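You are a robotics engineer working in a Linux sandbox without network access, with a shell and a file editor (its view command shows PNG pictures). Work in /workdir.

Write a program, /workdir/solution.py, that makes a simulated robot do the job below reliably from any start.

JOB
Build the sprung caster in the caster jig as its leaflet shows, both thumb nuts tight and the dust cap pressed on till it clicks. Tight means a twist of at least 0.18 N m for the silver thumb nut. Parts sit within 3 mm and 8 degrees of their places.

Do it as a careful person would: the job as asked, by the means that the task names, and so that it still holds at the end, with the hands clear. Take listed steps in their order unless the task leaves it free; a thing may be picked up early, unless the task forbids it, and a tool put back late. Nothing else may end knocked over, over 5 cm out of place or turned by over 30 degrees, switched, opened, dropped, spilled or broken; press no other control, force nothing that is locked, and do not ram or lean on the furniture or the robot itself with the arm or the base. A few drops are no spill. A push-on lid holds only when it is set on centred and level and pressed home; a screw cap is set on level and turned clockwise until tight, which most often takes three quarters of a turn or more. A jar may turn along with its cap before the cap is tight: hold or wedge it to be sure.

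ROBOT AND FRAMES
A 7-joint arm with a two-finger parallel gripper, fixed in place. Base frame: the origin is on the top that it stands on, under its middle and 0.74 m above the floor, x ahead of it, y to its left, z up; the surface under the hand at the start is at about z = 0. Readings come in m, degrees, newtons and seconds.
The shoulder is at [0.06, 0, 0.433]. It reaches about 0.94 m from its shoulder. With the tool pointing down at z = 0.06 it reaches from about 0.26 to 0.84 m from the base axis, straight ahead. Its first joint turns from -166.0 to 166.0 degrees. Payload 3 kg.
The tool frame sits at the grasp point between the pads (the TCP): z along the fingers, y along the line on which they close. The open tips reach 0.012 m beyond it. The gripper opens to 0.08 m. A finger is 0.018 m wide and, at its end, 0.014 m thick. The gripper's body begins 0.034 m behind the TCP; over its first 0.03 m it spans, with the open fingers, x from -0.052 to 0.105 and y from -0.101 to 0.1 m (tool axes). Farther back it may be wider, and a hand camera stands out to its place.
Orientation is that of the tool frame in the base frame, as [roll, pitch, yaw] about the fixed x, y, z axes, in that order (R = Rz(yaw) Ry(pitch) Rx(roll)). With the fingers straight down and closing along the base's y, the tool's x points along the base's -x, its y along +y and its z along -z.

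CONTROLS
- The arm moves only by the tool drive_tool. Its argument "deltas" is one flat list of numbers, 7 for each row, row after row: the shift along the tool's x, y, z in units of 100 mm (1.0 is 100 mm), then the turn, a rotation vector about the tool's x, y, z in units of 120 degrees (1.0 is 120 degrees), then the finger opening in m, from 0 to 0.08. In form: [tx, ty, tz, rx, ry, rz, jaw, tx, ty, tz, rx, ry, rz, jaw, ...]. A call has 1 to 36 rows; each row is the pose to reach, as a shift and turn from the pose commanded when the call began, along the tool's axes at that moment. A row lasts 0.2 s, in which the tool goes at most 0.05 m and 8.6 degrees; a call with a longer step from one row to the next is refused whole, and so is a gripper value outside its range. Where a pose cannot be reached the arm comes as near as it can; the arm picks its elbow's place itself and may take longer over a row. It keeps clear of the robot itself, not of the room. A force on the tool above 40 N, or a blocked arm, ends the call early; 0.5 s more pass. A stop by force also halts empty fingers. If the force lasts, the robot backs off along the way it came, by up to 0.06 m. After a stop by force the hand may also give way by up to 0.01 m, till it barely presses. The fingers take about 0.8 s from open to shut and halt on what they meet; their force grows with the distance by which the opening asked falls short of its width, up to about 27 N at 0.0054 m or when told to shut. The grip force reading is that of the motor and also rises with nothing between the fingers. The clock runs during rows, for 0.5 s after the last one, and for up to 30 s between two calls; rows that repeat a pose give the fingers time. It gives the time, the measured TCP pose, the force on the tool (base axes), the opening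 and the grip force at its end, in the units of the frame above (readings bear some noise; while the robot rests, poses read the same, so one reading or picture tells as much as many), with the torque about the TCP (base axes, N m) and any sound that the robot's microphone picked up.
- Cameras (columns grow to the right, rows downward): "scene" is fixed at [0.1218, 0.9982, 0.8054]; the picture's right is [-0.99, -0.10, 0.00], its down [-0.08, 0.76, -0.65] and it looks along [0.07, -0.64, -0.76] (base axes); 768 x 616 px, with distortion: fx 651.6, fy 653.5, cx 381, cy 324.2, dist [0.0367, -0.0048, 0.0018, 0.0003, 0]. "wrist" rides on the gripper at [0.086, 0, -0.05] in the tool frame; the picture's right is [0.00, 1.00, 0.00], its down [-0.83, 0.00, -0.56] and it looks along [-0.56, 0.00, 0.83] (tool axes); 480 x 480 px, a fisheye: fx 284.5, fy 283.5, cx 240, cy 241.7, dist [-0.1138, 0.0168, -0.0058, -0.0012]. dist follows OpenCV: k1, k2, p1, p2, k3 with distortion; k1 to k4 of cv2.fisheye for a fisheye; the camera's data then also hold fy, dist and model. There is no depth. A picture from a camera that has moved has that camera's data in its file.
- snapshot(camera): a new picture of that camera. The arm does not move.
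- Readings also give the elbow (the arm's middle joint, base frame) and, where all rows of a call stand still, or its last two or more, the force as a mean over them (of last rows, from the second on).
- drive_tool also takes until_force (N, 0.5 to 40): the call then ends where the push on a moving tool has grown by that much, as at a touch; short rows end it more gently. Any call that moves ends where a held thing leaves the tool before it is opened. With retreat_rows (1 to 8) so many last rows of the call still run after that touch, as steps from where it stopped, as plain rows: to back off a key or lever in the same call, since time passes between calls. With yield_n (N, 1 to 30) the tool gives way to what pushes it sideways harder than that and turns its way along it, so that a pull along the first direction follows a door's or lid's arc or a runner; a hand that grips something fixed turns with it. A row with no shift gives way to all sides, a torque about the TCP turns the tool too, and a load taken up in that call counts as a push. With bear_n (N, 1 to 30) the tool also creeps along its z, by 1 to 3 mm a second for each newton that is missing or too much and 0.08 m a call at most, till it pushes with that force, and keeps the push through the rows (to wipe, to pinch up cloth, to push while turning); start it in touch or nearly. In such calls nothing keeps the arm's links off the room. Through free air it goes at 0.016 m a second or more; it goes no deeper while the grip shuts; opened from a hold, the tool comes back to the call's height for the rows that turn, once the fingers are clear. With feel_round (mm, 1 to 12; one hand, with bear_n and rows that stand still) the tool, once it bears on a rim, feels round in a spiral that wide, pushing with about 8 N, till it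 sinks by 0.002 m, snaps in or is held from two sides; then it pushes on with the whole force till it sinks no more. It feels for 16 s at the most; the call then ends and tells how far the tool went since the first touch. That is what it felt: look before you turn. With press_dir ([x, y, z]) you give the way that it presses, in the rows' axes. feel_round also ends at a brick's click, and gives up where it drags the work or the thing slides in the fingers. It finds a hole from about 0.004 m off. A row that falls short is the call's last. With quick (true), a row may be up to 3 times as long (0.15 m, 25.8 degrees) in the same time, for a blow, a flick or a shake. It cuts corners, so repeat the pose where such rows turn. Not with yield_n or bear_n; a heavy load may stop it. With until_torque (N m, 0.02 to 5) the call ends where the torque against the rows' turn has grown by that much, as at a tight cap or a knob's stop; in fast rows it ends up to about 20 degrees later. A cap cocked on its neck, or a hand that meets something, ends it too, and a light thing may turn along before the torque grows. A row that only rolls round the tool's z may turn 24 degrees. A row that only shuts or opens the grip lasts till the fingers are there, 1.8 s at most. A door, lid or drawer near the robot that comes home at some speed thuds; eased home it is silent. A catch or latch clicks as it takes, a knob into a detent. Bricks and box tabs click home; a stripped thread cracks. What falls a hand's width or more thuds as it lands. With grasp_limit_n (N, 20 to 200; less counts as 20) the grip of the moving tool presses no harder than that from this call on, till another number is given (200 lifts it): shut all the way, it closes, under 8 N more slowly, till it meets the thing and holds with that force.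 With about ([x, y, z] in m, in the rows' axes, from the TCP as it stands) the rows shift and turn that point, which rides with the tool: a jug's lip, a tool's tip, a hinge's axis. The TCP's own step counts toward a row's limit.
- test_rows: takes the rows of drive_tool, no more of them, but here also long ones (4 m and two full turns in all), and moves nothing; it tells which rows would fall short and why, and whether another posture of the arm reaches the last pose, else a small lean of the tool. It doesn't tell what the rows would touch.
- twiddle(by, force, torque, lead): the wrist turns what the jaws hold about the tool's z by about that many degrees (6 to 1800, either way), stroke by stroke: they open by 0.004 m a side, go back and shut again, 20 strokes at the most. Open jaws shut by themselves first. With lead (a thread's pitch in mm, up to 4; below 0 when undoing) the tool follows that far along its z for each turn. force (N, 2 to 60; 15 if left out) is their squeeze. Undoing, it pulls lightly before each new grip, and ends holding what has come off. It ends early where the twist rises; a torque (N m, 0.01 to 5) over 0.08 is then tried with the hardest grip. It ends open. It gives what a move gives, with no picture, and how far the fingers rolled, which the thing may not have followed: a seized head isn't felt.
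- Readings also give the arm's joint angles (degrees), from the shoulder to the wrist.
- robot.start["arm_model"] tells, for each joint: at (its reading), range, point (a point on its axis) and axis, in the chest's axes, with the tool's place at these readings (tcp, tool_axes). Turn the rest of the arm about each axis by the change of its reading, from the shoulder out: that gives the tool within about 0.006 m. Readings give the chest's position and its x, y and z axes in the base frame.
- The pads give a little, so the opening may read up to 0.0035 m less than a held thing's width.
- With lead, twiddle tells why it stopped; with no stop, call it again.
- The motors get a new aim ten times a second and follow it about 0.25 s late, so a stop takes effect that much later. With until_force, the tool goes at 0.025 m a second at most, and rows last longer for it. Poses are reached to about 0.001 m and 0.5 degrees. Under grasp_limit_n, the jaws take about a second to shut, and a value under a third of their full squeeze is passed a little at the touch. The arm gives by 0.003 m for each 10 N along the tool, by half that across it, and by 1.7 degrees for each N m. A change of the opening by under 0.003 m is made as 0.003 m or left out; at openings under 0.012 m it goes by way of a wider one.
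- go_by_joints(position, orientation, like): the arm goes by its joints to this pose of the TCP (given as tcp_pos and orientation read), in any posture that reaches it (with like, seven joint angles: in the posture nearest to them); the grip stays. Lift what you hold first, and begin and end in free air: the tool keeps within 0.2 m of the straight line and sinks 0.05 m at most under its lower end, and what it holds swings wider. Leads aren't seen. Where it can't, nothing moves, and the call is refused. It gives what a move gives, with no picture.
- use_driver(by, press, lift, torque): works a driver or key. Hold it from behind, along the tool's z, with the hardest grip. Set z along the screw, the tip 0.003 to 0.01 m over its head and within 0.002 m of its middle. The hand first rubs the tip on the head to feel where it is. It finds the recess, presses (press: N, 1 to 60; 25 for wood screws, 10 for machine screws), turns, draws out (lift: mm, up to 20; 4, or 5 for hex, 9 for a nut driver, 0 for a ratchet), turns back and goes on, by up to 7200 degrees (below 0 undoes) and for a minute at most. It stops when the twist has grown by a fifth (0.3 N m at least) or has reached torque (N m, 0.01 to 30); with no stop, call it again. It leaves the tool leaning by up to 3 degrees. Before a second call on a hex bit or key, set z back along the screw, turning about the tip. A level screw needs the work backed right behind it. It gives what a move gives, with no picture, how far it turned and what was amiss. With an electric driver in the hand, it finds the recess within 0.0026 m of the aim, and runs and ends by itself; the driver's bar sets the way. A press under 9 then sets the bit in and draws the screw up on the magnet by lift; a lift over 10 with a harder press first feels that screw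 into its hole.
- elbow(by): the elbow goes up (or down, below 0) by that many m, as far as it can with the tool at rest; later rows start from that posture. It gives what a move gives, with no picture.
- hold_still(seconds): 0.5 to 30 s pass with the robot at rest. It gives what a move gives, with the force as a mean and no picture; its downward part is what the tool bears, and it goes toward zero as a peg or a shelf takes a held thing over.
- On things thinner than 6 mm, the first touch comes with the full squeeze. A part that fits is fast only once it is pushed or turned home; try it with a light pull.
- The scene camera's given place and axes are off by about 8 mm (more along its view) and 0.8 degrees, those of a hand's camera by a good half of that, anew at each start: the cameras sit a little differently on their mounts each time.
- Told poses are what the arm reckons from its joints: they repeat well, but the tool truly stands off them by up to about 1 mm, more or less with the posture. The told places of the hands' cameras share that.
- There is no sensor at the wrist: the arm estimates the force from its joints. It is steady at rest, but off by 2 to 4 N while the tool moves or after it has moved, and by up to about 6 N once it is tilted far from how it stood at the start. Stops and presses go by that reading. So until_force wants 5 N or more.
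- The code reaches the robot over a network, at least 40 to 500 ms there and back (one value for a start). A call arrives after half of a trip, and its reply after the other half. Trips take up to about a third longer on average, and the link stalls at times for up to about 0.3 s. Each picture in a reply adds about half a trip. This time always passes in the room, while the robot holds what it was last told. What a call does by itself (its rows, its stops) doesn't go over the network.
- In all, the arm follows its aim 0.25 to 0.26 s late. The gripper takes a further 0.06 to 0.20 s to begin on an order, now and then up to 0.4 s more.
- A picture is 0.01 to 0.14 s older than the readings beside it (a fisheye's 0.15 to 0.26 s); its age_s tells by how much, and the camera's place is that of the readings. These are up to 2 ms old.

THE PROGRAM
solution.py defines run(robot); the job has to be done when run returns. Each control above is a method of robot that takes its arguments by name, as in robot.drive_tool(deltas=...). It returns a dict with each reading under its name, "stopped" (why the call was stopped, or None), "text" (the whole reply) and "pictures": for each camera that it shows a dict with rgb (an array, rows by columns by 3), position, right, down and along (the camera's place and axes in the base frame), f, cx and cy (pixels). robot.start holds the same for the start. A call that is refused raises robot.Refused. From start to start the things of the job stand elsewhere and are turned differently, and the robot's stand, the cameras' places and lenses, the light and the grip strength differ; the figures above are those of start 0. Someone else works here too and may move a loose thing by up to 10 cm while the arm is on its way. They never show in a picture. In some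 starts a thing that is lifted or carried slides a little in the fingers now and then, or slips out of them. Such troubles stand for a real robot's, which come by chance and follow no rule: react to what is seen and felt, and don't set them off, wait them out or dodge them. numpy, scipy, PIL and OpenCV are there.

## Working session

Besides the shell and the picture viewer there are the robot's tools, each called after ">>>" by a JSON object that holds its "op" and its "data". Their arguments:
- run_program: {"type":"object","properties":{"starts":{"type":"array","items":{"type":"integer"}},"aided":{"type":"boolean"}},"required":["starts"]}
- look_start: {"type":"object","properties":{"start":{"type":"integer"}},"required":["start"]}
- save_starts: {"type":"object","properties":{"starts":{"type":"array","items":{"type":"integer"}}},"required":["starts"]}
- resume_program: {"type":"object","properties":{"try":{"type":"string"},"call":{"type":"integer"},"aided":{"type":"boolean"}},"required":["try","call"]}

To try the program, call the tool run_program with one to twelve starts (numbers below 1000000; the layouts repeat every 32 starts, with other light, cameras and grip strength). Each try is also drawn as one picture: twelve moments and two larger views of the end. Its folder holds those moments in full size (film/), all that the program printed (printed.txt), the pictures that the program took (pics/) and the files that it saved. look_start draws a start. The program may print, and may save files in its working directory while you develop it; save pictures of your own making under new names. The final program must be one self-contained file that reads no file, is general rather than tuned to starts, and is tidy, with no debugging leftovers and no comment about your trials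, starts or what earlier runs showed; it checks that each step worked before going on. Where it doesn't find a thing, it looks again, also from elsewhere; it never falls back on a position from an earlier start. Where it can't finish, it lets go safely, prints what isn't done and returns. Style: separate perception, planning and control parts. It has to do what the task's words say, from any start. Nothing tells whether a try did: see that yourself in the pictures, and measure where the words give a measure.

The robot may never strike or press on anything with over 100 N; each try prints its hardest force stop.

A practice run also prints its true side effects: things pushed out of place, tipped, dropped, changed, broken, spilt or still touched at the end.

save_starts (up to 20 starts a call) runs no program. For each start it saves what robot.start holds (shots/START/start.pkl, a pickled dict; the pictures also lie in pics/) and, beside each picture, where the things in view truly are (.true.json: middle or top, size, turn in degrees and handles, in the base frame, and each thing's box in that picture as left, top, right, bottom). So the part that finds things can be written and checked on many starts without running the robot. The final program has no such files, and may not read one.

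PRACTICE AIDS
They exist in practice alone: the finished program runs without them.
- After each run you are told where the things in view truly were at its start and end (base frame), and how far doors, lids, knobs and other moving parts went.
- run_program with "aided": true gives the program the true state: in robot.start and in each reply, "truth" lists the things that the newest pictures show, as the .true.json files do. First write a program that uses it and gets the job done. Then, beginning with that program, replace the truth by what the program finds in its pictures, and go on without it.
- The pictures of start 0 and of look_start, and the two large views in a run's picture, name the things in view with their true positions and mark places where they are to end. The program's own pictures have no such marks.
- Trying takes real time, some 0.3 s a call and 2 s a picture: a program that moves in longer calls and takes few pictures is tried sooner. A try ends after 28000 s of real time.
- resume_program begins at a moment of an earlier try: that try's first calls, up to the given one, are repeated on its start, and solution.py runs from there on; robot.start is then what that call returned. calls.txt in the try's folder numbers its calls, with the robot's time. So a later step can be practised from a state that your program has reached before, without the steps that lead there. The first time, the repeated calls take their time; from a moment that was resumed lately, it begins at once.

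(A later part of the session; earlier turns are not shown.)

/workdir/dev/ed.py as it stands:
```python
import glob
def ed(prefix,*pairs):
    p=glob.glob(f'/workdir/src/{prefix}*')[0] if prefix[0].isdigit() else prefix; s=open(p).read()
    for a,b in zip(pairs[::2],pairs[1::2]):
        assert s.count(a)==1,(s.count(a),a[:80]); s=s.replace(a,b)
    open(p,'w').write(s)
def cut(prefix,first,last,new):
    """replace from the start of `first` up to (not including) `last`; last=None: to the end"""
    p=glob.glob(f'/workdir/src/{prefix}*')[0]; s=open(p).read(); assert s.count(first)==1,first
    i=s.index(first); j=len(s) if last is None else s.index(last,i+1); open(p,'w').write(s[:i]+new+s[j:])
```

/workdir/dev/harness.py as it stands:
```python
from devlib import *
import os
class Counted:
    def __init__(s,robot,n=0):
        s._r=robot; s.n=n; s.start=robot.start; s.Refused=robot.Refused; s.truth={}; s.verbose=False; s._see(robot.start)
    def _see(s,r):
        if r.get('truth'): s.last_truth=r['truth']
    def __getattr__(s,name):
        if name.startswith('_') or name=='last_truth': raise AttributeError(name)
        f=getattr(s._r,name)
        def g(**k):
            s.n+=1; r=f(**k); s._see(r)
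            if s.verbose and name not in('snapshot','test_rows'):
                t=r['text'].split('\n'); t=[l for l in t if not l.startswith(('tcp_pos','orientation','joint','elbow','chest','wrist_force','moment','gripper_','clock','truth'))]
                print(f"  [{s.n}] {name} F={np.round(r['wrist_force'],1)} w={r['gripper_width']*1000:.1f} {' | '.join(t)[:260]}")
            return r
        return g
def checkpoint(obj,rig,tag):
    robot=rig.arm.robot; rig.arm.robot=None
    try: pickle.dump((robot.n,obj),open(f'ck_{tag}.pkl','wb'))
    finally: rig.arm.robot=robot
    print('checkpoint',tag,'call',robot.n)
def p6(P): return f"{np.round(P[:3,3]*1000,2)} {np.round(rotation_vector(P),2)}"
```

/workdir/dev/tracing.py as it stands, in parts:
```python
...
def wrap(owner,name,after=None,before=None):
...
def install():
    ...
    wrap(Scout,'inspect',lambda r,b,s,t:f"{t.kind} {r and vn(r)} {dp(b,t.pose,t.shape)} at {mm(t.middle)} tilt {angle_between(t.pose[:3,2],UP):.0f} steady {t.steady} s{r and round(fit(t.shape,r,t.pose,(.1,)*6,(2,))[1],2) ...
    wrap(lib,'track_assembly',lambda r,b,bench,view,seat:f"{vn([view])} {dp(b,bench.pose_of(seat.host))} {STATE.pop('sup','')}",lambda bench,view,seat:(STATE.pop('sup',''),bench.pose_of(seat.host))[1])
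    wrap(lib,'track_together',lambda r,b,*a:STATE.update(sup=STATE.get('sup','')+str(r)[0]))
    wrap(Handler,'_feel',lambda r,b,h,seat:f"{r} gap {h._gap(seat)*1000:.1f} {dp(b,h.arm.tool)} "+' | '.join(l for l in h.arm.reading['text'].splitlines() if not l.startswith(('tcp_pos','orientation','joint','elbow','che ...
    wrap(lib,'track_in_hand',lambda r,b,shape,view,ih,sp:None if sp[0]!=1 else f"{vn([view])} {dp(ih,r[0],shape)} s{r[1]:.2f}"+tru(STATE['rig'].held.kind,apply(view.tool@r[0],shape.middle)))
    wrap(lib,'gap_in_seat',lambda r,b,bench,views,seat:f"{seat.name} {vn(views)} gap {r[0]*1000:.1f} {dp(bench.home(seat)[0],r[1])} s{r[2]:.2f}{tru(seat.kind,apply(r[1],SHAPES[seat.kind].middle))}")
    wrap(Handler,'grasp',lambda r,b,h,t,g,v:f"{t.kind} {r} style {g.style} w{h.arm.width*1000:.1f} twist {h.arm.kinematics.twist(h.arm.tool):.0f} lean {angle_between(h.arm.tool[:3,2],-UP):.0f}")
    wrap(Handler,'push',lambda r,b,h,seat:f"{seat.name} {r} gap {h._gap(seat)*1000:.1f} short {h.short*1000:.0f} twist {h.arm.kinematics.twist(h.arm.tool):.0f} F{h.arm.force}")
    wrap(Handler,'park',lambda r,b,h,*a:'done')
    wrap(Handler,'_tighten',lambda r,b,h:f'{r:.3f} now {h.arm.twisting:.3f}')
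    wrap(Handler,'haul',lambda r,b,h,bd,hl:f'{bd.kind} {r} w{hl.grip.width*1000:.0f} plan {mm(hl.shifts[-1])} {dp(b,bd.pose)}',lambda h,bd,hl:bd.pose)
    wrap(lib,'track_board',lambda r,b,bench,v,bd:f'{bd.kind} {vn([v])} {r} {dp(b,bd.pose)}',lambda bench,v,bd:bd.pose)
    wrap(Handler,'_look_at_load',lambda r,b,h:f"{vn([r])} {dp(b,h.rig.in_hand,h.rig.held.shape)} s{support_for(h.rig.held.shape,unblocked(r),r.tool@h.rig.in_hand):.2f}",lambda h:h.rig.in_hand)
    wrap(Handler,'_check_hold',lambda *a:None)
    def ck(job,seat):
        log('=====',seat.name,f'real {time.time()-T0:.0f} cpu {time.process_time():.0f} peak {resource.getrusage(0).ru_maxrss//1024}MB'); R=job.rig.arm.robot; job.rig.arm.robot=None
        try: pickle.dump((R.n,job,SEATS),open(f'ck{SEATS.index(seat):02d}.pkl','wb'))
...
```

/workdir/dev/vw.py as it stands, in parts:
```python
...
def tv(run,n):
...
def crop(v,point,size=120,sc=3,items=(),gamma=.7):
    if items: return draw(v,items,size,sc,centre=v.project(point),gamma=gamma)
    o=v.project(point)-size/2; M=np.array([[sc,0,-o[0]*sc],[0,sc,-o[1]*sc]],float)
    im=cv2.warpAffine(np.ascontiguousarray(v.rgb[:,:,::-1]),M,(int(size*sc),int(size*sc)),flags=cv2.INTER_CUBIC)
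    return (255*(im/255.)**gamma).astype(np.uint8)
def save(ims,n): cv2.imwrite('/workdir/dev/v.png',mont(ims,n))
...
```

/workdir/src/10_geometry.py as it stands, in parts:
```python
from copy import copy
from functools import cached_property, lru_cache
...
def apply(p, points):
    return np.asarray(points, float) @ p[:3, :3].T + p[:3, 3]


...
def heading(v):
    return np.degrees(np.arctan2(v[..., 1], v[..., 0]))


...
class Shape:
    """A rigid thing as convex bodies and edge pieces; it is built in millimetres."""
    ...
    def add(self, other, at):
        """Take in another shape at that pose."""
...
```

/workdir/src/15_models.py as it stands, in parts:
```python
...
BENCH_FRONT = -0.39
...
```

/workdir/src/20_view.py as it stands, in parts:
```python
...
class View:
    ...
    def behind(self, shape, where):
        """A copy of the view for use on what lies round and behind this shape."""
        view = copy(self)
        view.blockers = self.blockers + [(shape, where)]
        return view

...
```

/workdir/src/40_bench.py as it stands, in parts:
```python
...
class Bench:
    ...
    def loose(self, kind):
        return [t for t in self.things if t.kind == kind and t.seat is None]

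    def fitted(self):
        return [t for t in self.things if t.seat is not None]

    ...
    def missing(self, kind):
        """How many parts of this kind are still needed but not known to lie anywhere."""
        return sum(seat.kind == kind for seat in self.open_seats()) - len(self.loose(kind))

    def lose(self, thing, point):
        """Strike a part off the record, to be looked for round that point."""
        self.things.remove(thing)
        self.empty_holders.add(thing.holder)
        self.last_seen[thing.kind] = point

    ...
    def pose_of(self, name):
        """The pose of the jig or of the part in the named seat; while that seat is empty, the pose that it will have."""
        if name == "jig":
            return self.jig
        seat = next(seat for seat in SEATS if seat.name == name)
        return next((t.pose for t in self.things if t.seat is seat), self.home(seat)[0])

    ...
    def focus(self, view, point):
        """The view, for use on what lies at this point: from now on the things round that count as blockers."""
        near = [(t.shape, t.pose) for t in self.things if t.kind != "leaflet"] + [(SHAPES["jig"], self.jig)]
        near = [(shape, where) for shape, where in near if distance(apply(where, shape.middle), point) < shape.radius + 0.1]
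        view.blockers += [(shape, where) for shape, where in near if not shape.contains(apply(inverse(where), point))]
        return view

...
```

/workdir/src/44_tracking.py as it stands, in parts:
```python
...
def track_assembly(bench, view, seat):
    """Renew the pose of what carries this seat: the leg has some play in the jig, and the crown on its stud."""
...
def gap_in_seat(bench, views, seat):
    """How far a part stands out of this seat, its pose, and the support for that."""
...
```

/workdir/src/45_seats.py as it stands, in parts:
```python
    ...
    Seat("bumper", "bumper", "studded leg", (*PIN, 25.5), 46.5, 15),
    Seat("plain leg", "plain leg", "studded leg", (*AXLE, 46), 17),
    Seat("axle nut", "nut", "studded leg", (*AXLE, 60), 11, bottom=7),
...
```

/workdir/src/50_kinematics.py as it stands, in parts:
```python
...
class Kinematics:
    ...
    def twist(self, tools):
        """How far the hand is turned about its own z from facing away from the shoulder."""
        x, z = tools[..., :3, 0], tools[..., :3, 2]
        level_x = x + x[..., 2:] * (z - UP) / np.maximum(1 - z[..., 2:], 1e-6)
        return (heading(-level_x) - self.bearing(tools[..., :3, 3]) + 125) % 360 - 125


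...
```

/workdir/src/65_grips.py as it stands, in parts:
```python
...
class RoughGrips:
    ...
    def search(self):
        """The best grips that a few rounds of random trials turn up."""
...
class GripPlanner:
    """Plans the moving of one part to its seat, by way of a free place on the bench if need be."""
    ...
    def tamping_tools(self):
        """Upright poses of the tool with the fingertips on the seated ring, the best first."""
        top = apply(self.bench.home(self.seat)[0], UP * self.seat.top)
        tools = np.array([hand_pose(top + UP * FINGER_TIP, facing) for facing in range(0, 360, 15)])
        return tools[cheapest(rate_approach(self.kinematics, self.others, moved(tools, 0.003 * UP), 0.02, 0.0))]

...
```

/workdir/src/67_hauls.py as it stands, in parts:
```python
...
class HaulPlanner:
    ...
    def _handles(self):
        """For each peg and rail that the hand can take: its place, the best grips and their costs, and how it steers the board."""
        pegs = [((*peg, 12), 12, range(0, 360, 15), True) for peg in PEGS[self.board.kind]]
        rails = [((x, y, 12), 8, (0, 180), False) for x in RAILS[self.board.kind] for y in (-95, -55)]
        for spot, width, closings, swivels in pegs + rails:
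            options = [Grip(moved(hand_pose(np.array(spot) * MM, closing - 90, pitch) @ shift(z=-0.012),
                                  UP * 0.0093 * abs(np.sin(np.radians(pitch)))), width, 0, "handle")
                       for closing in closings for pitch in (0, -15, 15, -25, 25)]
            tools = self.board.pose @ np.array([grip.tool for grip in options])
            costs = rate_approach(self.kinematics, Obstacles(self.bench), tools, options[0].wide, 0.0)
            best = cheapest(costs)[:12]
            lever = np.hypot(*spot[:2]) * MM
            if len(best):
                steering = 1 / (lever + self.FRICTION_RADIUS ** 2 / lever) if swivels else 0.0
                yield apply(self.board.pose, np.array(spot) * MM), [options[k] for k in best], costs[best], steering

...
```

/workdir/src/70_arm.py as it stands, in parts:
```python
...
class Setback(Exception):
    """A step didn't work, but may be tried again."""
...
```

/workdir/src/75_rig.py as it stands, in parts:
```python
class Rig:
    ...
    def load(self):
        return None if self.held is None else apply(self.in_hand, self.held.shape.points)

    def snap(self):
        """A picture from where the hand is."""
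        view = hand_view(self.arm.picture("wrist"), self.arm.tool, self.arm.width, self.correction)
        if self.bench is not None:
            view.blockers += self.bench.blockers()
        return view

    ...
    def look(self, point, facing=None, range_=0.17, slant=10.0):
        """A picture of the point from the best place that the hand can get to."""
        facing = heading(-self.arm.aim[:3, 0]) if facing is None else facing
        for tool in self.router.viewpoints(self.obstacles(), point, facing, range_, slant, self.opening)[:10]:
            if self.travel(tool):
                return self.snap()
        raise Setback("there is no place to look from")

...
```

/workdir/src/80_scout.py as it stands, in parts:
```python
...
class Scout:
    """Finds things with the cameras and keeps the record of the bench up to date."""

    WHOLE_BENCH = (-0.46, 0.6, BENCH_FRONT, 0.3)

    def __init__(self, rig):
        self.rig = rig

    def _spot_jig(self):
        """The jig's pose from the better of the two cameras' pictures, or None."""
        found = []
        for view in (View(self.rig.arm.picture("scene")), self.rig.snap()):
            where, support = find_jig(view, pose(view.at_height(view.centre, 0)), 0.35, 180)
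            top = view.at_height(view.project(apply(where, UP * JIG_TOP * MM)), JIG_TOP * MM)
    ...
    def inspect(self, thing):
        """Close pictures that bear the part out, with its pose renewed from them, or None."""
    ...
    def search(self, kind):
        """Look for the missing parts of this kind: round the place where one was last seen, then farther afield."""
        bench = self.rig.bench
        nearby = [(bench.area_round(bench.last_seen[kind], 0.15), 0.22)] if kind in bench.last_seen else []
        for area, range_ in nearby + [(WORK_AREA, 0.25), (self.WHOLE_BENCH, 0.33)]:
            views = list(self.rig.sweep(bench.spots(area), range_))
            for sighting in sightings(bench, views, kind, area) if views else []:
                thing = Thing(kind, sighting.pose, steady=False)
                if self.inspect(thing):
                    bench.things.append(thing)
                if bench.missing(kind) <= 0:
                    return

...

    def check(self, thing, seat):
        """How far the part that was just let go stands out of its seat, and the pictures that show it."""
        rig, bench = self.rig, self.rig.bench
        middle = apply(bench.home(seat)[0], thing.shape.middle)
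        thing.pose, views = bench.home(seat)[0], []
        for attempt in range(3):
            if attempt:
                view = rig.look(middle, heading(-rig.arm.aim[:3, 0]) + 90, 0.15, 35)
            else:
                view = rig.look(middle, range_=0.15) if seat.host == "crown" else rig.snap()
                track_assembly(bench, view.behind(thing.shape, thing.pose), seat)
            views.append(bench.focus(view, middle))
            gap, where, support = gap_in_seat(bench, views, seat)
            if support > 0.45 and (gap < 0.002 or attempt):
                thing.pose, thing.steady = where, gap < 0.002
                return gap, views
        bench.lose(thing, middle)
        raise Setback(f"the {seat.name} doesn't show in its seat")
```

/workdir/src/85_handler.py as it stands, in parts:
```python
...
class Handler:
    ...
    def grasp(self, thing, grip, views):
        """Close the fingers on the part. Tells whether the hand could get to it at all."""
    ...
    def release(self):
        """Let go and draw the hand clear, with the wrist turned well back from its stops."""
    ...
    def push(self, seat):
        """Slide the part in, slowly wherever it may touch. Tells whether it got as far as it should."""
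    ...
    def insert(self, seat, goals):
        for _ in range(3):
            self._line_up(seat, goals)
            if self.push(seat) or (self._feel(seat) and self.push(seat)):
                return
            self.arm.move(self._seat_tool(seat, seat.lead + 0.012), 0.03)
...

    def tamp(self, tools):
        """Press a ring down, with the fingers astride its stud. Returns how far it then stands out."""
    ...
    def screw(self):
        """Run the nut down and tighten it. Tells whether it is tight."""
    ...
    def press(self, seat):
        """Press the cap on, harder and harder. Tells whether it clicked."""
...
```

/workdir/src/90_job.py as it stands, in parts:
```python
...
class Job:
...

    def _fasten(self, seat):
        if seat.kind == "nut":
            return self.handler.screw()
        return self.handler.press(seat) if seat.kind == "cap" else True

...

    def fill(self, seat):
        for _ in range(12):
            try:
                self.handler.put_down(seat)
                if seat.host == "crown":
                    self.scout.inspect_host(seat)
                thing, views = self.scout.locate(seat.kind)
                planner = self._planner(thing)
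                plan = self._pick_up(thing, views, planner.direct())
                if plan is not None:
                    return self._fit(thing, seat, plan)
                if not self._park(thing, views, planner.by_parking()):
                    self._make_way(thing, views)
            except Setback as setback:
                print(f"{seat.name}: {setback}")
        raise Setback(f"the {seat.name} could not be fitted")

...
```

```bash
cd /workdir/dev; sed -n 150,168p ../src/15_models.py; cat > e1.py <<'E'
from ed import *
cut('80','    def check(self, thing, seat):',None,'''    def check(self, thing, seat):
        """Tell whether the part that was just let go is home, and give the pictures that show it."""
        rig, bench = self.rig, self.rig.bench
        middle = apply(bench.home(seat)[0], thing.shape.middle)
        thing.pose, views = bench.home(seat)[0], []
        for attempt in range(3):
            if attempt:
                view = rig.look(middle, heading(-rig.arm.aim[:3, 0]) + 90, 0.15, 35)
            else:
                view = rig.look(middle, range_=0.15) if seat.host == "crown" else rig.snap()
                track_assembly(bench, view.behind(thing.shape, thing.pose), seat)
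            views.append(bench.focus(view, middle))
            gap, where, support = gap_in_seat(bench, views, seat)
            if support > 0.45 and (gap < self.HOME or attempt):
                break
        else:
            bench.lose(thing, middle)
            self.search(thing.kind)
            if support < 0.25 or bench.missing(thing.kind) <= 0:
                raise Setback(f"the {seat.name} doesn't show in its seat")
            bench.things.append(thing)
        thing.pose, thing.steady = where, gap < self.HOME
        return thing.steady, views
''')
ed('80','''    WHOLE_BENCH = (-0.46, 0.6, BENCH_FRONT, 0.3)
''','''    WHOLE_BENCH = (-0.46, 0.6, BENCH_FRONT, 0.3)
    HOME = 0.0035
''','''                if self.inspect(thing):
                    bench.things.append(thing)
''','''                with suppress(Setback):
                    bench.things += [thing] if self.inspect(thing) else []
''')
ed('10','from copy import copy','from contextlib import suppress\nfrom copy import copy')
cut('90','    def _fasten(self, seat):','    def fill(self','''    def _fasten(self, thing, seat):
        """Do what the part needs once it is in its seat, and let go. Tells whether that worked."""
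        handler = self.handler
        fast = handler.screw() if seat.kind == "nut" else handler.press(seat) if seat.kind == "cap" else True
        handler.release()
        if seat.top:
            return handler.tamp(GripPlanner(self.kinematics, self.bench, thing, seat).tamping_tools()) < Scout.HOME
        return fast

    def _fit(self, thing, seat, plan):
        """Put the held part into its seat and see that it is home; grip it and try again if it is not."""
        self.rig.arm.clicked = False
        self.handler.insert(seat, plan.goals)
        for _ in range(3):
            fast = self._fasten(thing, seat)
            home, views = self.scout.check(thing, seat)
            if fast and home:
                thing.seat = seat
                return
            thing.pose = thing.pose @ self.handler.target
            if self.handler.short or not self.handler.grasp(thing, plan.grip, views):
                break
            self.handler.push(seat)
        raise Setback(f"the {seat.name} doesn't go home")

''')
ed('/workdir/dev/tracing.py',"    wrap(Handler,'park',","    wrap(Handler,'tamp',lambda r,b,h,t:f'{r*1000:.1f} of {len(t)}')\n    wrap(Handler,'park',")
E
python e1.py
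```

```text
BENCH_FRONT = -0.39
LEAFLET_LEAN = 58.6
SHAPES["leaflet"] = Shape().prism(rectangle(-210, 210, 0, 305, (30, 24)), -2, 0, creases=(0, 0),
                                  at=shift(y=-0.0965, z=0.002) @ turn("x", LEAFLET_LEAN))

# Blocks are (x0, x1, y0, y1, z0, z1). What is bolted to the bench with the jig is given in the jig's frame,
# the robot's own stand in the base frame and the hand in the tool's frame.
FIXTURES = [(-538, -237, 148, 487, 0, 102), (345, 572, 166, 446, 0, 18), (345, 560, 180, 215, 0, 205),
            (375, 545, 210, 400, 0, 125), (-656, -463, -99, 133, 0, 11), (-656, -488, -85, 125, 0, 26),
            (-520, -482, 85, 122, 0, 56), (-640, -560, 20, 125, 0, 75)]
WALLS = [(-800, 700, 505, 700, 0, 600), (612, 700, -450, 505, 0, 600)]
STAND = [(-210, 152, -133, 220, 58, 102), (-110, 110, -110, 110, 0, 58), (-90, 140, -75, 90, 100, 400)]
HAND_BODY = [(-23, 23, -101, 101, -100, -34), (-53, -23, -17, 17, -90, -36), (23, 80, -8, 8, -100, -66),
             (-47, 47, -47, 47, -270, -100), (-36, 36, -96, 102, -165, -100)]
CAMERA_HOUSING = ((-16, 16, -16, 16, -28, 0), shift(0.086, 0, -0.05) @ turn("y", -34.2))
FINGER = [(-9.3, 9.3, 0, 14.5, -9, 12), (-10, 10, 3, 21, -18, -9), (-11, 11, 6, 28, -34, -18)]
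```

```bash
cd /workdir/dev; cat > e1.py <<'E'
from ed import *
ed('15','FINGER = [(-9.3','FINGER_TIP = 0.012\nFINGER = [(-9.3')
E
python e1.py; sed -i 's/shift(z=-0.012)/shift(z=-FINGER_TIP)/' ../src/67_hauls.py; cat > a.py <<'E'
from tracing import *
n,job,seats=pickle.load(open('/workdir/runs/039_start168/ck06.pkl','rb'))
b=job.bench
for t in b.things:
    t.shape=SHAPES[t.kind]
    if t.seat: t.seat=next(s for s in SEATS if s.name==t.seat.name)
for k in (6,):
    th=b.loose('spacer')[0]; T=GripPlanner(job.kinematics,b,th,SEATS[k]).tamping_tools(); print(len(T),T[0],job.kinematics.twist(T))
E
python a.py
```

```text
24 [[-0.7071 -0.7071  0.      0.5273]
 [-0.7071  0.7071  0.      0.2281]
 [ 0.      0.     -1.      0.085 ]
 [ 0.      0.      0.      1.    ]] [  18.9636   33.9636    3.9636   48.9636  -11.0364   63.9636  -26.0364   78.9636  -41.0364   93.9636  -56.0364  108.9636  123.9636  -71.0364  138.9636  153.9636
  168.9636  -86.0364  183.9636 -101.0364  198.9636 -116.0364  213.9636  228.9636]
```

>>> {"op": "run_program", "data": {"starts": [196,200,210,216,193,195]}}

```text
start 196: the program ran to its end; ended at 823 s after 578 calls; force stops 0; side effects: none; picture: runs/040_start196/film.png
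truly, at the start (base frame, m): studded fork leg middle [0.728, 0.387, 0.032], turned 180.0 degrees; plain fork leg middle [0.315, -0.015, 0.021], turned -132.0 degrees; gold axle spacer middle [0.629, 0.354, 0.022], turned -135.0 degrees; blue-sealed bearing middle [0.679, 0.304, 0.022], turned -135.0 degrees; gold axle spacer middle [0.59, 0.315, 0.022], turned -135.0 degrees; blue-sealed bearing middle [0.64, 0.265, 0.022], turned -135.0 degrees; black crush tube middle [0.472, 0.31, 0.023], turned -135.0 degrees; yellow urethane wheel middle [0.492, 0.071, 0.015], turned 101.0 degrees; green bumper middle [0.259, 0.055, 0.02], turned 164.0 degrees; fork crown middle [0.368, -0.059, 0.03], turned 69.0 degrees; stem barrel middle [0.458, -0.071, 0.026], turned -145.0 degrees; silver thumb nut middle [0.415, 0.278, 0.008], turned 155.0 degrees; silver thumb nut middle [0.435, 0.029, 0.008], turned 113.0 degrees; black dust cap middle [0.418, -0.115, 0.026], turned 54.0 degrees; wide caster kitting board middle [0.573, 0.297, 0.012], turned -135.0 degrees
truly, at the end (base frame, m): studded fork leg middle [0.405, 0.15, 0.06], turned -134.0 degrees; plain fork leg middle [0.405, 0.15, 0.077], turned -134.0 degrees; yellow urethane wheel middle [0.423, 0.177, 0.054], turned 118.0 degrees; green bumper middle [0.368, 0.135, 0.054], turned 88.0 degrees; fork crown middle [0.366, 0.094, 0.054], turned -136.0 degrees; stem barrel middle [0.458, -0.071, 0.026], turned -170.0 degrees; silver thumb nut middle [0.423, 0.177, 0.096], turned 155.0 degrees; silver thumb nut middle [0.105, 0.295, 0.008], turned -75.0 degrees; black dust cap middle [0.418, -0.115, 0.026], turned 56.0 degrees; wide caster kitting board middle [0.574, 0.296, 0.012], turned -135.0 degrees; narrow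 caster kitting board middle [0.366, -0.061, 0.012], turned -132.0 degrees
pivot nut: the nut has slipped out of the fingers
pivot nut: the nut is not where it was
pivot nut: the nut has slipped out of the fingers
pivot nut: the arm stopped on its way: stopped in row 15: the held thing left the tool; the commanded pose is now the measured one
pivot nut: the nut has slipped out of the fingers
", line 20, in g
    b=before(*a,**k) if before else None
      ~~~~~~^^^^^^^^
  File "/workdir/dev/tracing.py", line 87, in budget
    if STATE['searches']>3: raise RuntimeError('too many searches')
                            ^^^^^^^^^^^^^^^^^^^^^^^^^^^^^^^^^^^^^^^
RuntimeError: too many searches

real 1088s cpu 89s

start 200: the program ran to its end; ended at 1361 s after 817 calls; force stops 0; side effects: none; picture: runs/040_start200/film.png
truly, at the start (base frame, m): studded fork leg middle [0.161, 0.29, 0.032], turned 63.0 degrees; plain fork leg middle [0.884, 0.135, 0.021], turned 12.0 degrees; gold axle spacer middle [0.284, 0.19, 0.022], turned 13.0 degrees; blue-sealed bearing middle [0.269, 0.259, 0.022], turned 13.0 degrees; gold axle spacer middle [0.338, 0.202, 0.022], turned 13.0 degrees; blue-sealed bearing middle [0.323, 0.27, 0.022], turned 13.0 degrees; black crush tube middle [0.44, 0.143, 0.023], turned 13.0 degrees; yellow urethane wheel middle [0.587, 0.328, 0.015], turned 80.0 degrees; green bumper middle [0.696, 0.39, 0.02], turned -64.0 degrees; fork crown middle [0.867, 0.202, 0.03], turned -146.0 degrees; stem barrel middle [0.801, 0.264, 0.026], turned -2.0 degrees; silver thumb nut middle [0.624, 0.4, 0.008], turned -148.0 degrees; silver thumb nut middle [0.703, 0.256, 0.008], turned 124.0 degrees; black dust cap middle [0.859,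 0.277, 0.026], turned -162.0 degrees; wide caster kitting board middle [0.363, 0.208, 0.012], turned 13.0 degrees; caster leaflet middle [0.61, 0.568, 0.133], turned 0.0 degrees
truly, at the end (base frame, m): studded fork leg middle [0.555, 0.231, 0.06], turned 0.0 degrees; plain fork leg middle [0.555, 0.231, 0.077], turned 0.0 degrees; yellow urethane wheel middle [0.523, 0.225, 0.054], turned 6.0 degrees; green bumper middle [0.591, 0.216, 0.054], turned -31.0 degrees; fork crown middle [0.622, 0.243, 0.054], turned 16.0 degrees; stem barrel middle [0.646, 0.243, 0.054], turned 89.0 degrees; silver thumb nut middle [0.585, 0.243, 0.096], turned -165.0 degrees; silver thumb nut middle [0.523, 0.225, 0.096], turned 123.0 degrees; black dust cap middle [0.859, 0.277, 0.026], turned -164.0 degrees; caster leaflet middle [0.61, 0.568, 0.133], turned 0.0 degrees; narrow caster kitting board middle [0.87, 0.202, 0.012], turned 12.0 degrees
axle nut: the nut is not where it was
axle nut: the nut is not where it was
axle nut: the nut is not where it was
axle nut: the nut is not where it was
axle nut: the nut is not where it was
axle nut: the nut is not where it was
axle nut: the nut is not where it was
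axle nut: the nut is not where it was
axle nut: the nut is not where it was
axle nut: the nut is not where it was
axle nut: the nut is not where it was
barrel: the barrel is not where it was
barrel: the hand can't get at the barrel
barrel: the hand can't get at the barrel
barrel: the hand can't get at the barrel
barrel: the hand can't get at the barrel
barrel: the hand can't get at the barrel
barrel: the hand can't get at the barrel
barrel: the hand can't get at the barrel
barrel: the hand can't get at the barrel
barrel: the hand can't get at the barrel
barrel: the hand can't get at the barrel
barrel: the hand can't get at the barrel
Not finished: the barrel could not be fitted. Not fitted: barrel, dust cap.
real 1826s cpu 166s

start 210: the program ran to its end; ended at 1023 s after 729 calls; force stops 0; side effects: none; picture: runs/040_start210/film.png
truly, at the start (base frame, m): studded fork leg middle [0.373, 0.511, 0.039], turned -143.0 degrees; plain fork leg middle [0.252, 0.143, 0.021], turned -77.0 degrees; gold axle spacer middle [0.285, 0.723, 0.022], turned -95.0 degrees; blue-sealed bearing middle [0.354, 0.718, 0.022], turned -95.0 degrees; gold axle spacer middle [0.28, 0.669, 0.022], turned -95.0 degrees; blue-sealed bearing middle [0.35, 0.663, 0.022], turned -95.0 degrees; black crush tube middle [0.193, 0.588, 0.023], turned -95.0 degrees; yellow urethane wheel middle [0.135, 0.298, 0.015], turned -154.0 degrees; green bumper middle [0.413, 0.605, 0.011], turned 91.0 degrees; fork crown middle [0.319, 0.161, 0.03], turned 125.0 degrees; stem barrel middle [0.38, 0.228, 0.026], turned -92.0 degrees; silver thumb nut middle [0.149, 0.38, 0.008], turned 15.0 degrees; silver thumb nut middle [0.355, -0.021, 0.008], turned 131.0 degrees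; black dust cap middle [0.394, 0.17, 0.026], turned 109.0 degrees; caster leaflet middle [0.639, 0.399, 0.133], turned -91.0 degrees; narrow caster kitting board middle [0.319, 0.158, 0.012], turned -77.0 degrees
truly, at the end (base frame, m): studded fork leg middle [0.28, 0.395, 0.06], turned -91.0 degrees; plain fork leg middle [0.28, 0.394, 0.077], turned -91.0 degrees; yellow urethane wheel middle [0.275, 0.427, 0.054], turned 72.0 degrees; green bumper middle [0.265, 0.359, 0.054], turned 56.0 degrees; fork crown middle [0.294, 0.328, 0.054], turned -92.0 degrees; stem barrel middle [0.295, 0.304, 0.054], turned 1.0 degrees; silver thumb nut middle [0.275, 0.427, 0.096], turned -31.0 degrees; silver thumb nut middle [0.292, 0.364, 0.096], turned -169.0 degrees; black dust cap middle [0.404, 0.182, 0.026], turned -165.0 degrees; narrow caster kitting board middle [0.329, 0.166, 0.012], turned -74.0 degrees; caster leaflet middle [0.639, 0.399, 0.133], turned -91.0 degrees; wide caster kitting board middle [0.278, 0.644, 0.012], turned -95.0 degrees
barrel: the barrel is not where it was
barrel: the barrel is not where it was
barrel: no barrel can be found
barrel: no barrel can be found
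", line 20, in g
    b=before(*a,**k) if before else None
      ~~~~~~^^^^^^^^
  File "/workdir/dev/tracing.py", line 87, in budget
    if STATE['searches']>3: raise RuntimeError('too many searches')
                            ^^^^^^^^^^^^^^^^^^^^^^^^^^^^^^^^^^^^^^^
RuntimeError: too many searches

real 1486s cpu 132s

start 216: the program ran to its end; ended at 1229 s after 679 calls; force stops 0; side effects: none; picture: runs/040_start216/film.png
truly, at the start (base frame, m): studded fork leg middle [0.571, -0.007, 0.032], turned 144.0 degrees; plain fork leg middle [0.203, -0.099, 0.021], turned -130.0 degrees; gold axle spacer middle [0.574, 0.365, 0.022], turned -115.0 degrees; blue-sealed bearing middle [0.637, 0.336, 0.022], turned -115.0 degrees; gold axle spacer middle [0.551, 0.315, 0.022], turned -115.0 degrees; blue-sealed bearing middle [0.614, 0.286, 0.022], turned -115.0 degrees; black crush tube middle [0.441, 0.27, 0.023], turned -115.0 degrees; yellow urethane wheel middle [0.494, 0.187, 0.022], turned 160.0 degrees; green bumper middle [0.499, -0.11, 0.02], turned 31.0 degrees; fork crown middle [0.258, -0.141, 0.03], turned 71.0 degrees; stem barrel middle [0.348, -0.15, 0.026], turned -144.0 degrees; silver thumb nut middle [0.338, 0.014, 0.008], turned 155.0 degrees; silver thumb nut middle [0.253, -0.263, 0.012], turned 59.0 degrees; black dust cap middle [0.31, -0.195, 0.026], turned 56.0 degrees; caster leaflet middle [0.635, -0.246, 0.133], turned -147.0 degrees; narrow caster kitting board middle [0.256, -0.143, 0.012], turned -130.0 degrees
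truly, at the end (base frame, m): studded fork leg middle [0.441, 0.043, 0.06], turned -136.0 degrees; plain fork leg middle [0.441, 0.043, 0.077], turned -136.0 degrees; yellow urethane wheel middle [0.459, 0.07, 0.054], turned 137.0 degrees; green bumper middle [0.404, 0.029, 0.054], turned -29.0 degrees; fork crown middle [0.402, -0.013, 0.054], turned -134.0 degrees; stem barrel middle [0.349, -0.141, 0.026], turned 145.0 degrees; silver thumb nut middle [0.46, 0.07, 0.096], turned 163.0 degrees; silver thumb nut middle [0.427, 0.014, 0.096], turned 39.0 degrees; black dust cap middle [0.314, -0.189, 0.026], turned 144.0 degrees; caster leaflet middle [0.635, -0.246, 0.133], turned -147.0 degrees; narrow caster kitting board middle [0.255, -0.14, 0.012], turned -126.0 degrees
pivot nut: the pivot nut doesn't show in its seat
pivot nut: the hand can't get at the nut
pivot nut: the hand can't get at the nut
pivot nut: the hand can't get at the nut
pivot nut: the hand can't get at the nut
pivot nut: the hand can't get at the nut
pivot nut: the hand can't get at the nut
pivot nut: the hand can't get at the nut
pivot nut: the hand can't get at the nut
pivot nut: the hand can't get at the nut
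pivot nut: the hand can't get at the nut
Not finished: the pivot nut could not be fitted. Not fitted: pivot nut, barrel, dust cap.
real 1476s cpu 132s

start 193: the program ran to its end; ended at 1074 s after 769 calls; force stops 0; side effects: none; picture: runs/040_start193/film.png
truly, at the start (base frame, m): studded fork leg middle [0.585, 0.356, 0.037], turned -144.0 degrees; plain fork leg middle [0.141, -0.224, 0.021], turned -96.0 degrees; gold axle spacer middle [0.596, 0.263, 0.022], turned -128.0 degrees; blue-sealed bearing middle [0.651, 0.22, 0.022], turned -128.0 degrees; gold axle spacer middle [0.562, 0.22, 0.022], turned -128.0 degrees; blue-sealed bearing middle [0.617, 0.177, 0.022], turned -128.0 degrees; black crush tube middle [0.445, 0.202, 0.023], turned -128.0 degrees; yellow urethane wheel middle [0.198, 0.058, 0.015], turned 19.0 degrees; green bumper middle [0.533, -0.001, 0.02], turned 20.0 degrees; fork crown middle [0.21, -0.229, 0.03], turned 105.0 degrees; stem barrel middle [0.29, -0.186, 0.026], turned -108.0 degrees; silver thumb nut middle [0.453, 0.094, 0.008], turned 21.0 degrees; silver thumb nut middle [0.209, -0.137, 0.012], turned 156.0 degrees; black dust cap middle [0.284, -0.245, 0.026], turned 90.0 degrees; wide caster kitting board middle [0.546, 0.201, 0.012], turned -128.0 degrees
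truly, at the end (base frame, m): studded fork leg middle [0.405, 0.009, 0.06], turned -134.0 degrees; plain fork leg middle [0.405, 0.009, 0.077], turned -134.0 degrees; gold axle spacer middle [0.423, 0.036, 0.07], turned -154.0 degrees; yellow urethane wheel middle [0.423, 0.037, 0.054], turned 8.0 degrees; green bumper middle [0.369, -0.006, 0.054], turned -54.0 degrees; fork crown middle [0.367, -0.047, 0.054], turned -134.0 degrees; stem barrel middle [0.29, -0.186, 0.026], turned -133.0 degrees; silver thumb nut middle [0.423, 0.036, 0.096], turned 31.0 degrees; silver thumb nut middle [0.392, -0.021, 0.096], turned -130.0 degrees; black dust cap middle [0.284, -0.245, 0.026], turned 94.0 degrees; caster leaflet middle [0.568, -0.268, 0.133], turned -129.0 degrees; wide caster kitting board middle [0.547, 0.2, 0.012], turned -129.0 degrees
pivot nut: the pivot nut doesn't show in its seat
pivot nut: no nut can be found
pivot nut: no nut can be found
", line 20, in g
    b=before(*a,**k) if before else None
      ~~~~~~^^^^^^^^
  File "/workdir/dev/tracing.py", line 87, in budget
    if STATE['searches']>3: raise RuntimeError('too many searches')
                            ^^^^^^^^^^^^^^^^^^^^^^^^^^^^^^^^^^^^^^^
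RuntimeError: too many searches

real 1643s cpu 139s

start 195: the program ran to its end; ended at 1017 s after 680 calls; force stops 0; side effects: none; picture: runs/040_start195/film.png
truly, at the start (base frame, m): studded fork leg middle [0.537, 0.357, 0.032], turned 29.0 degrees; plain fork leg middle [0.309, -0.114, 0.021], turned -106.0 degrees; gold axle spacer middle [0.734, 0.311, 0.022], turned -135.0 degrees; blue-sealed bearing middle [0.783, 0.262, 0.022], turned -135.0 degrees; gold axle spacer middle [0.695, 0.273, 0.022], turned -135.0 degrees; blue-sealed bearing middle [0.744, 0.223, 0.022], turned -135.0 degrees; black crush tube middle [0.577, 0.268, 0.023], turned -135.0 degrees; yellow urethane wheel middle [0.368, 0.249, 0.015], turned -67.0 degrees; green bumper middle [0.77, 0.367, 0.02], turned 3.0 degrees; fork crown middle [0.376, -0.13, 0.03], turned 95.0 degrees; stem barrel middle [0.463, -0.102, 0.026], turned -119.0 degrees; silver thumb nut middle [0.845, 0.291, 0.008], turned -98.0 degrees; silver thumb nut middle [0.414, -0.041, 0.013], turned -12.0 degrees; black dust cap middle [0.446, -0.159, 0.026], turned 79.0 degrees; narrow caster kitting board middle [0.375, -0.133, 0.012], turned -106.0 degrees; caster leaflet middle [0.747, -0.182, 0.133], turned -133.0 degrees
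truly, at the end (base frame, m): studded fork leg middle [0.511, 0.114, 0.06], turned -136.0 degrees; plain fork leg middle [0.511, 0.114, 0.077], turned -136.0 degrees; yellow urethane wheel middle [0.53, 0.141, 0.054], turned -82.0 degrees; green bumper middle [0.475, 0.1, 0.054], turned 95.0 degrees; fork crown middle [0.473, 0.058, 0.054], turned -134.0 degrees; stem barrel middle [0.463, -0.102, 0.026], turned -146.0 degrees; silver thumb nut middle [0.498, 0.085, 0.096], turned 133.0 degrees; silver thumb nut middle [0.53, 0.141, 0.096], turned 134.0 degrees; black dust cap middle [0.446, -0.159, 0.026], turned 83.0 degrees
pivot nut: the pivot nut doesn't show in its seat
pivot nut: no nut can be found
pivot nut: no nut can be found
", line 20, in g
    b=before(*a,**k) if before else None
      ~~~~~~^^^^^^^^
  File "/workdir/dev/tracing.py", line 87, in budget
    if STATE['searches']>3: raise RuntimeError('too many searches')
                            ^^^^^^^^^^^^^^^^^^^^^^^^^^^^^^^^^^^^^^^
RuntimeError: too many searches

real 1340s cpu 133s
```

```bash
cd /workdir/dev; grep -h -e tamp ../runs/040_*/log.txt | cut -c1-60 | tr '\n' ';'; echo; grep -h '=====' ../runs/040_start200/log.txt | tail -1; for s in 193 195 216; do echo "== $s"; W=150 ./lg 040_start$s '===== axle nut' 200 | grep -e gap_in_seat -e track_assembly -e push -e sightings -e '\] search' | head -16; done
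```

```text
[202 t294] tamp 0.3 of 24 (24s);[235 t337] tamp 0.3 of 24 (21s);[205 t310] tamp -0.1 of 24 (18s);[237 t354] tamp 0.1 of 24 (14s);[254 t383] tamp 0.4 of 24 (24s);[286 t427] tamp 0.6 of 24 (14s);[200 t340] tamp -0.1 of 24 (23s);[327 t556] tamp 0.1 of 24 (17s);[201 t288] tamp 0.3 of 24 (18s);[233 t330] tamp 0.2 of 24 (13s);[210 t395] tamp -0.8 of 24 (22s);[242 t450] tamp -0.7 of 24 (16s);
[590 t970] ===== barrel real 1284 cpu 104 peak 483MB
== 193
[359 t518] track_assembly v359 d[-0.6 -0. 0.1] r[0.1 0. 0.] T 
[362 t523] push axle nut True gap 0.8 short 0 twist 26 F[-2.1 1.1 9.1] (19s)
[366 t527] track_assembly v366 d[-0.3 -0.6 0.1] r[0. -0. -0.1] T 
[366 t527] gap_in_seat axle nut v366 gap 1.3 d[-0.1 -0. 1.3] r[0. -0. -0.3] s0.54 
[412 t599] track_assembly v412 d[-0.8 -0.5 0.1] r[0. -0. 0.2] T 
[414 t602] push pivot nut True gap 2.4 short 0 twist 21 F[-0.2 3.5 -4.8] (15s)
[418 t606] track_assembly v418 d[1.6 -0.8 0.] r[0. -0. -1.3] T 
[418 t606] gap_in_seat pivot nut v418 gap 0.1 d[0.1 -0.5 0.1] r[0. -0. -0.] s0.26 
[421 t610] gap_in_seat pivot nut v418,421 gap 0.7 d[-0.2 -0.3 0.8] r[0. -0.1 0.2] s0.25 
[424 t614] gap_in_seat pivot nut v418,421,424 gap -0.5 d[0.1 -0.1 -0.5] r[0. -0. 0.1] s0.21 
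[441 t632] sightings nut [(0.42, [390.0, 59.0, 40.0])] 
[477 t684] sightings nut [(0.68, [373.0, -374.0, 12.0]), (0.35, [277.0, -255.0, 22.0])] 
[490 t707] search nut (107s)
[515 t741] sightings nut [(0.46, [389.0, 59.0, 40.0]), (0.44, [279.0, -253.0, 22.0]), (0.37, [675.0, -94.0, 12.0])] 
[527 t762] sightings nut [(0.39, [358.0, 27.0, 40.0])] 
[567 t824] sightings nut [(0.38, [392.0, 55.0, 39.0])] 
== 195
[358 t522] track_assembly v358 d[0. -0.3 -0.] r[-0. 0. -0.1] T 
[361 t528] push axle nut True gap 0.5 short 0 twist 29 F[-1.5 0.4 6.3] (13s)
[365 t532] track_assembly v365 d[0.8 -0.7 0.1] r[-0. -0. -0.7] T 
[365 t532] gap_in_seat axle nut v365 gap 1.9 d[-0.2 0.2 1.9] r[-0. 0.1 -0.2] s0.65 
[409 t599] track_assembly v409 d[-1.9 0.2 0.] r[-0. -0. 0.6] T 
[411 t603] push pivot nut True gap 1.8 short 0 twist 18 F[-0.5 -0.1 1.5] (16s)
[415 t608] track_assembly v415 d[-3.7 -0.1 0.] r[-0. -0. 0.7] T 
[415 t608] gap_in_seat pivot nut v415 gap 0.1 d[0.2 -0.1 0.2] r[0. 0. -0.2] s0.23 
[418 t612] gap_in_seat pivot nut v415,418 gap -0.7 d[0.3 -0.2 -0.7] r[-0. 0. -0.2] s0.22 
[421 t616] gap_in_seat pivot nut v415,418,421 gap 0.5 d[-0. -0.5 0.5] r[0. -0. 0.2] s0.24 
[437 t633] sightings nut  
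[468 t678] sightings nut [(0.41, [532.0, 122.0, 39.0])] 
[502 t735] sightings nut [(0.45, [400.0, 542.0, 10.0])] 
[508 t745] search nut (151s)
[521 t760] sightings nut [(0.38, [570.0, 195.0, 12.0])] 
[560 t815] sightings nut [(0.36, [528.0, 118.0, 40.0])] 
== 216
[443 t818] track_assembly v443 d[-0.2 -0.2 -0.] r[-0.1 -0. 0.] T 
[445 t823] push axle nut True gap 2.7 short 0 twist 21 F[-0.7 0.9 2.8] 
[449 t827] track_assembly v449 d[0.1 0.3 0.1] r[-0. -0. 0.2] T 
[449 t827] gap_in_seat axle nut v449 gap 1.3 d[0.1 0. 1.3] r[0. 0. 0.1] s0.62 
[493 t902] track_assembly v493 d[-1.5 -0.2 0.] r[0. -0. 0.3] T 
[495 t908] push pivot nut True gap 1.0 short 0 twist 28 F[-0.7 1.1 1.4] (13s)
[499 t912] track_assembly v499 d[-4.2 0.6 -0.] r[-0. -0. 0.8] T 
[499 t912] gap_in_seat pivot nut v499 gap 0.8 d[0.3 -0.3 0.9] r[0. 0. 0.] s0.20 
[502 t918] gap_in_seat pivot nut v499,502 gap 1.8 d[-0. -0.3 1.9] r[0.1 -0. -0.1] s0.21 
[505 t923] gap_in_seat pivot nut v499,502,505 gap 0.7 d[0.3 -0.5 0.7] r[0.1 0. -0.] s0.22 
[520 t944] sightings nut [(0.36, [479.0, 76.0, 38.0])] 
[556 t1012] sightings nut [(0.45, [442.0, -322.0, 12.0]), (0.41, [307.0, -193.0, 21.0]), (0.35, [487.0, 74.0, 38.0])] 
[596 t1094] sightings nut  
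[596 t1094] search nut (177s)
[609 t1116] sightings nut  
[641 t1175] sightings nut [(0.47, [414.0, -286.0, 12.0]), (0.43, [308.0, -195.0, 21.0])] 
```

```bash
cd /workdir/dev; cat > a.py <<'E'
from vw import *
ims=[]
for run,ns in (('040_start195',(409,415,418)),('040_start216',(493,499,502))):
    for n in ns:
        v=tv(run,n); b=v.bench; whole=Shape()
        for t in b.fitted(): whole.add(t.shape,t.pose)
        p=apply(b.pose_of('plain leg'),[.035,0,.0])
        ims.append(crop(v,p,240,2,[(whole,np.eye(4))])); cv2.putText(ims[-1],str(n),(4,14),0,.5,(0,255,255),1)
save(ims,3)
E
python a.py; sed -n 95,230p ../src/10_geometry.py
```

```text
def between(a, b, share):
    """The pose that share of the way from a to b."""
    rotation = np.radians(rotation_vector(inverse(a) @ b)) * share
    return pose(a[:3, 3] + share * (b[:3, 3] - a[:3, 3]), a[:3, :3] @ cv2.Rodrigues(rotation)[0])


def circle(radius, centre=(0, 0), count=24):
    a = 2 * np.pi * np.arange(count) / count
    return np.column_stack([np.cos(a), np.sin(a)]) * radius + centre


def divided(corners, counts):
    """A closed outline with each side cut into that many pieces."""
    corners = np.asarray(corners, float)
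    counts = np.resize(counts, len(corners))
    sides = zip(corners, np.roll(corners, -1, 0), counts)
    return np.vstack([np.linspace(a, b, n, endpoint=False) for a, b, n in sides])


def rectangle(x0, x1, y0, y1, counts=(4, 4)):
    return divided([(x0, y0), (x1, y0), (x1, y1), (x0, y1)], counts)


def belt(discs, arc_count=8, side_count=10):
    """The outline of a belt drawn round discs (x, y, radius), listed anticlockwise."""
    discs = np.asarray(discs, float)
    step = np.roll(discs, -1, 0) - discs
    leaving = np.arctan2(step[:, 1], step[:, 0]) - np.arccos(-step[:, 2] / np.hypot(step[:, 0], step[:, 1]))
    corners = []
    for disc, first, last in zip(discs, np.roll(leaving, 1), leaving):
        a = np.linspace(first, first + (last - first) % (2 * np.pi), arc_count + 1)
        corners.append(disc[:2] + disc[2] * np.column_stack([np.cos(a), np.sin(a)]))
    return divided(np.vstack(corners), [1] * arc_count + [side_count])


class Shape:
    """A rigid thing as convex bodies and edge pieces; it is built in millimetres."""

    def __init__(self):
        self.points = np.zeros((0, 3))
        self.spans = np.zeros((0, 3))
        self.faces = np.zeros((0, 2, 3))
        self.outline_weight = np.zeros(0)
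        self.crease_weight = np.zeros(0)
        self.bodies = []

    def _add_edges(self, start, end, face_a, face_b, outline, crease):
        start, end, face_a, face_b = (v.reshape(-1, 3) for v in (start, end, face_a, face_b))
        self.points = np.vstack([self.points, (start + end) / 2])
        self.spans = np.vstack([self.spans, end - start])
        self.faces = np.vstack([self.faces, np.stack([face_a, face_b], 1)])
        self.outline_weight = np.append(self.outline_weight, np.full(len(start), outline))
        self.crease_weight = np.append(self.crease_weight, np.resize(crease, len(start)))

    def _add_body(self, rings, creases, at, weight):
        rings = apply(np.eye(4) if at is None else at, np.asarray(rings) * MM)
        ahead = np.roll(rings, -1, 1)
        sides = unit(np.cross(ahead[:-1] - rings[:-1], rings[1:] - rings[:-1]))
        axis = np.broadcast_to(UP if at is None else at[:3, 2], sides[:1].shape)
        faces = np.concatenate([-axis, sides, axis])
        self._add_edges(rings, ahead, faces[:-1], faces[1:], weight, weight * np.repeat(creases, rings.shape[1]))
        behind = np.roll(sides, 1, 1)
        sharp = (sides * behind).sum(-1).ravel() < 0.5
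        self._add_edges(rings[:-1], rings[1:], sides, behind, weight, weight * 0.5 * sharp)
        anchors = np.concatenate([rings, rings[-1:]])
        planes = np.concatenate([faces, (faces * anchors).sum(-1, keepdims=True)], -1).reshape(-1, 4)
        corners = rings.reshape(-1, 3)
        self.bodies.append((np.unique(planes.round(6), axis=0), corners))
        return self

    def prism(self, outline, bottom, top, at=None, weight=1.0, creases=(0.3, 0.7), layers=1):
        heights = np.linspace(bottom, top, layers + 1)
        rings = [np.column_stack([outline, np.full(len(outline), z)]) for z in heights]
        return self._add_body(rings, [creases[0]] + [0] * (layers - 1) + [creases[1]], at, weight)

    def lathe(self, profile, centre=(0, 0), at=None, weight=1.0, count=24):
        """A round body; each entry of the profile is (radius, height, how plainly that ring shows)."""
        rings = [np.column_stack([circle(r, centre, count), np.full(count, z)]) for r, z, _ in profile]
        return self._add_body(rings, [entry[2] for entry in profile], at, weight)

    def mark(self, outline, height, facing=1, at=None, weight=1.0):
        """A line on a flat face: the rim of a hole or a change of colour."""
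        at = np.eye(4) if at is None else at
        ring = apply(at, np.column_stack([outline, np.full(len(outline), height)]) * MM)
        face = np.broadcast_to(facing * at[:3, 2], ring.shape)
        self._add_edges(ring, np.roll(ring, -1, 0), face, face, 0.0, weight)
        return self

    def add(self, other, at):
        """Take in another shape at that pose."""
        self.points = np.vstack([self.points, apply(at, other.points)])
        self.spans = np.vstack([self.spans, other.spans @ at[:3, :3].T])
        self.faces = np.vstack([self.faces, other.faces @ at[:3, :3].T])
        self.outline_weight = np.append(self.outline_weight, other.outline_weight)
        self.crease_weight = np.append(self.crease_weight, other.crease_weight)
        for planes, corners in other.bodies:
            normals = planes[:, :3] @ at[:3, :3].T
            self.bodies.append((np.column_stack([normals, planes[:, 3] + normals @ at[:3, 3]]), apply(at, corners)))
        return self

    def corners(self):
        return np.vstack([corners for _, corners in self.bodies])

    @property
    def middle(self):
        return (self.points.min(0) + self.points.max(0)) / 2

    @property
    def radius(self):
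        return float(np.linalg.norm(self.points - self.middle, axis=1).max())

    def contains(self, point):
        return any((planes[:, :3] @ point <= planes[:, 3]).all() for planes, _ in self.bodies)

    def hides(self, points, eye, skin=0.25 * MM):
        """Which of the points lie behind or inside a body, seen from the eye (all in this shape's frame)."""
        hidden = np.zeros(len(points), bool)
        sight = eye - points
        for planes, _ in self.bodies:
            room = planes[:, 3] - skin - points @ planes[:, :3].T
            rate = sight @ planes[:, :3].T
            crossing = room / np.where(np.abs(rate) < 1e-12, 1e-12, rate)
            enters = np.where(rate < 0, crossing, 0).max(1)
            leaves = np.where(rate >= 0, crossing, 1).min(1)
            hidden |= leaves > np.maximum(enters, 0)
        return hidden

    def visible(self, eye):
        """The edge pieces that show from the eye, and their weights."""
        facing = np.einsum("nkj,nj->nk", self.faces, unit(eye - self.points))
        is_outline = (facing[:, 0] > 0) != (facing[:, 1] > 0)
        weight = np.where(is_outline, self.outline_weight, self.crease_weight * (facing.min(1) > 0.12))
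        index = np.flatnonzero(weight > 0)
        index = index[~self.hides(self.points[index], eye)]
```

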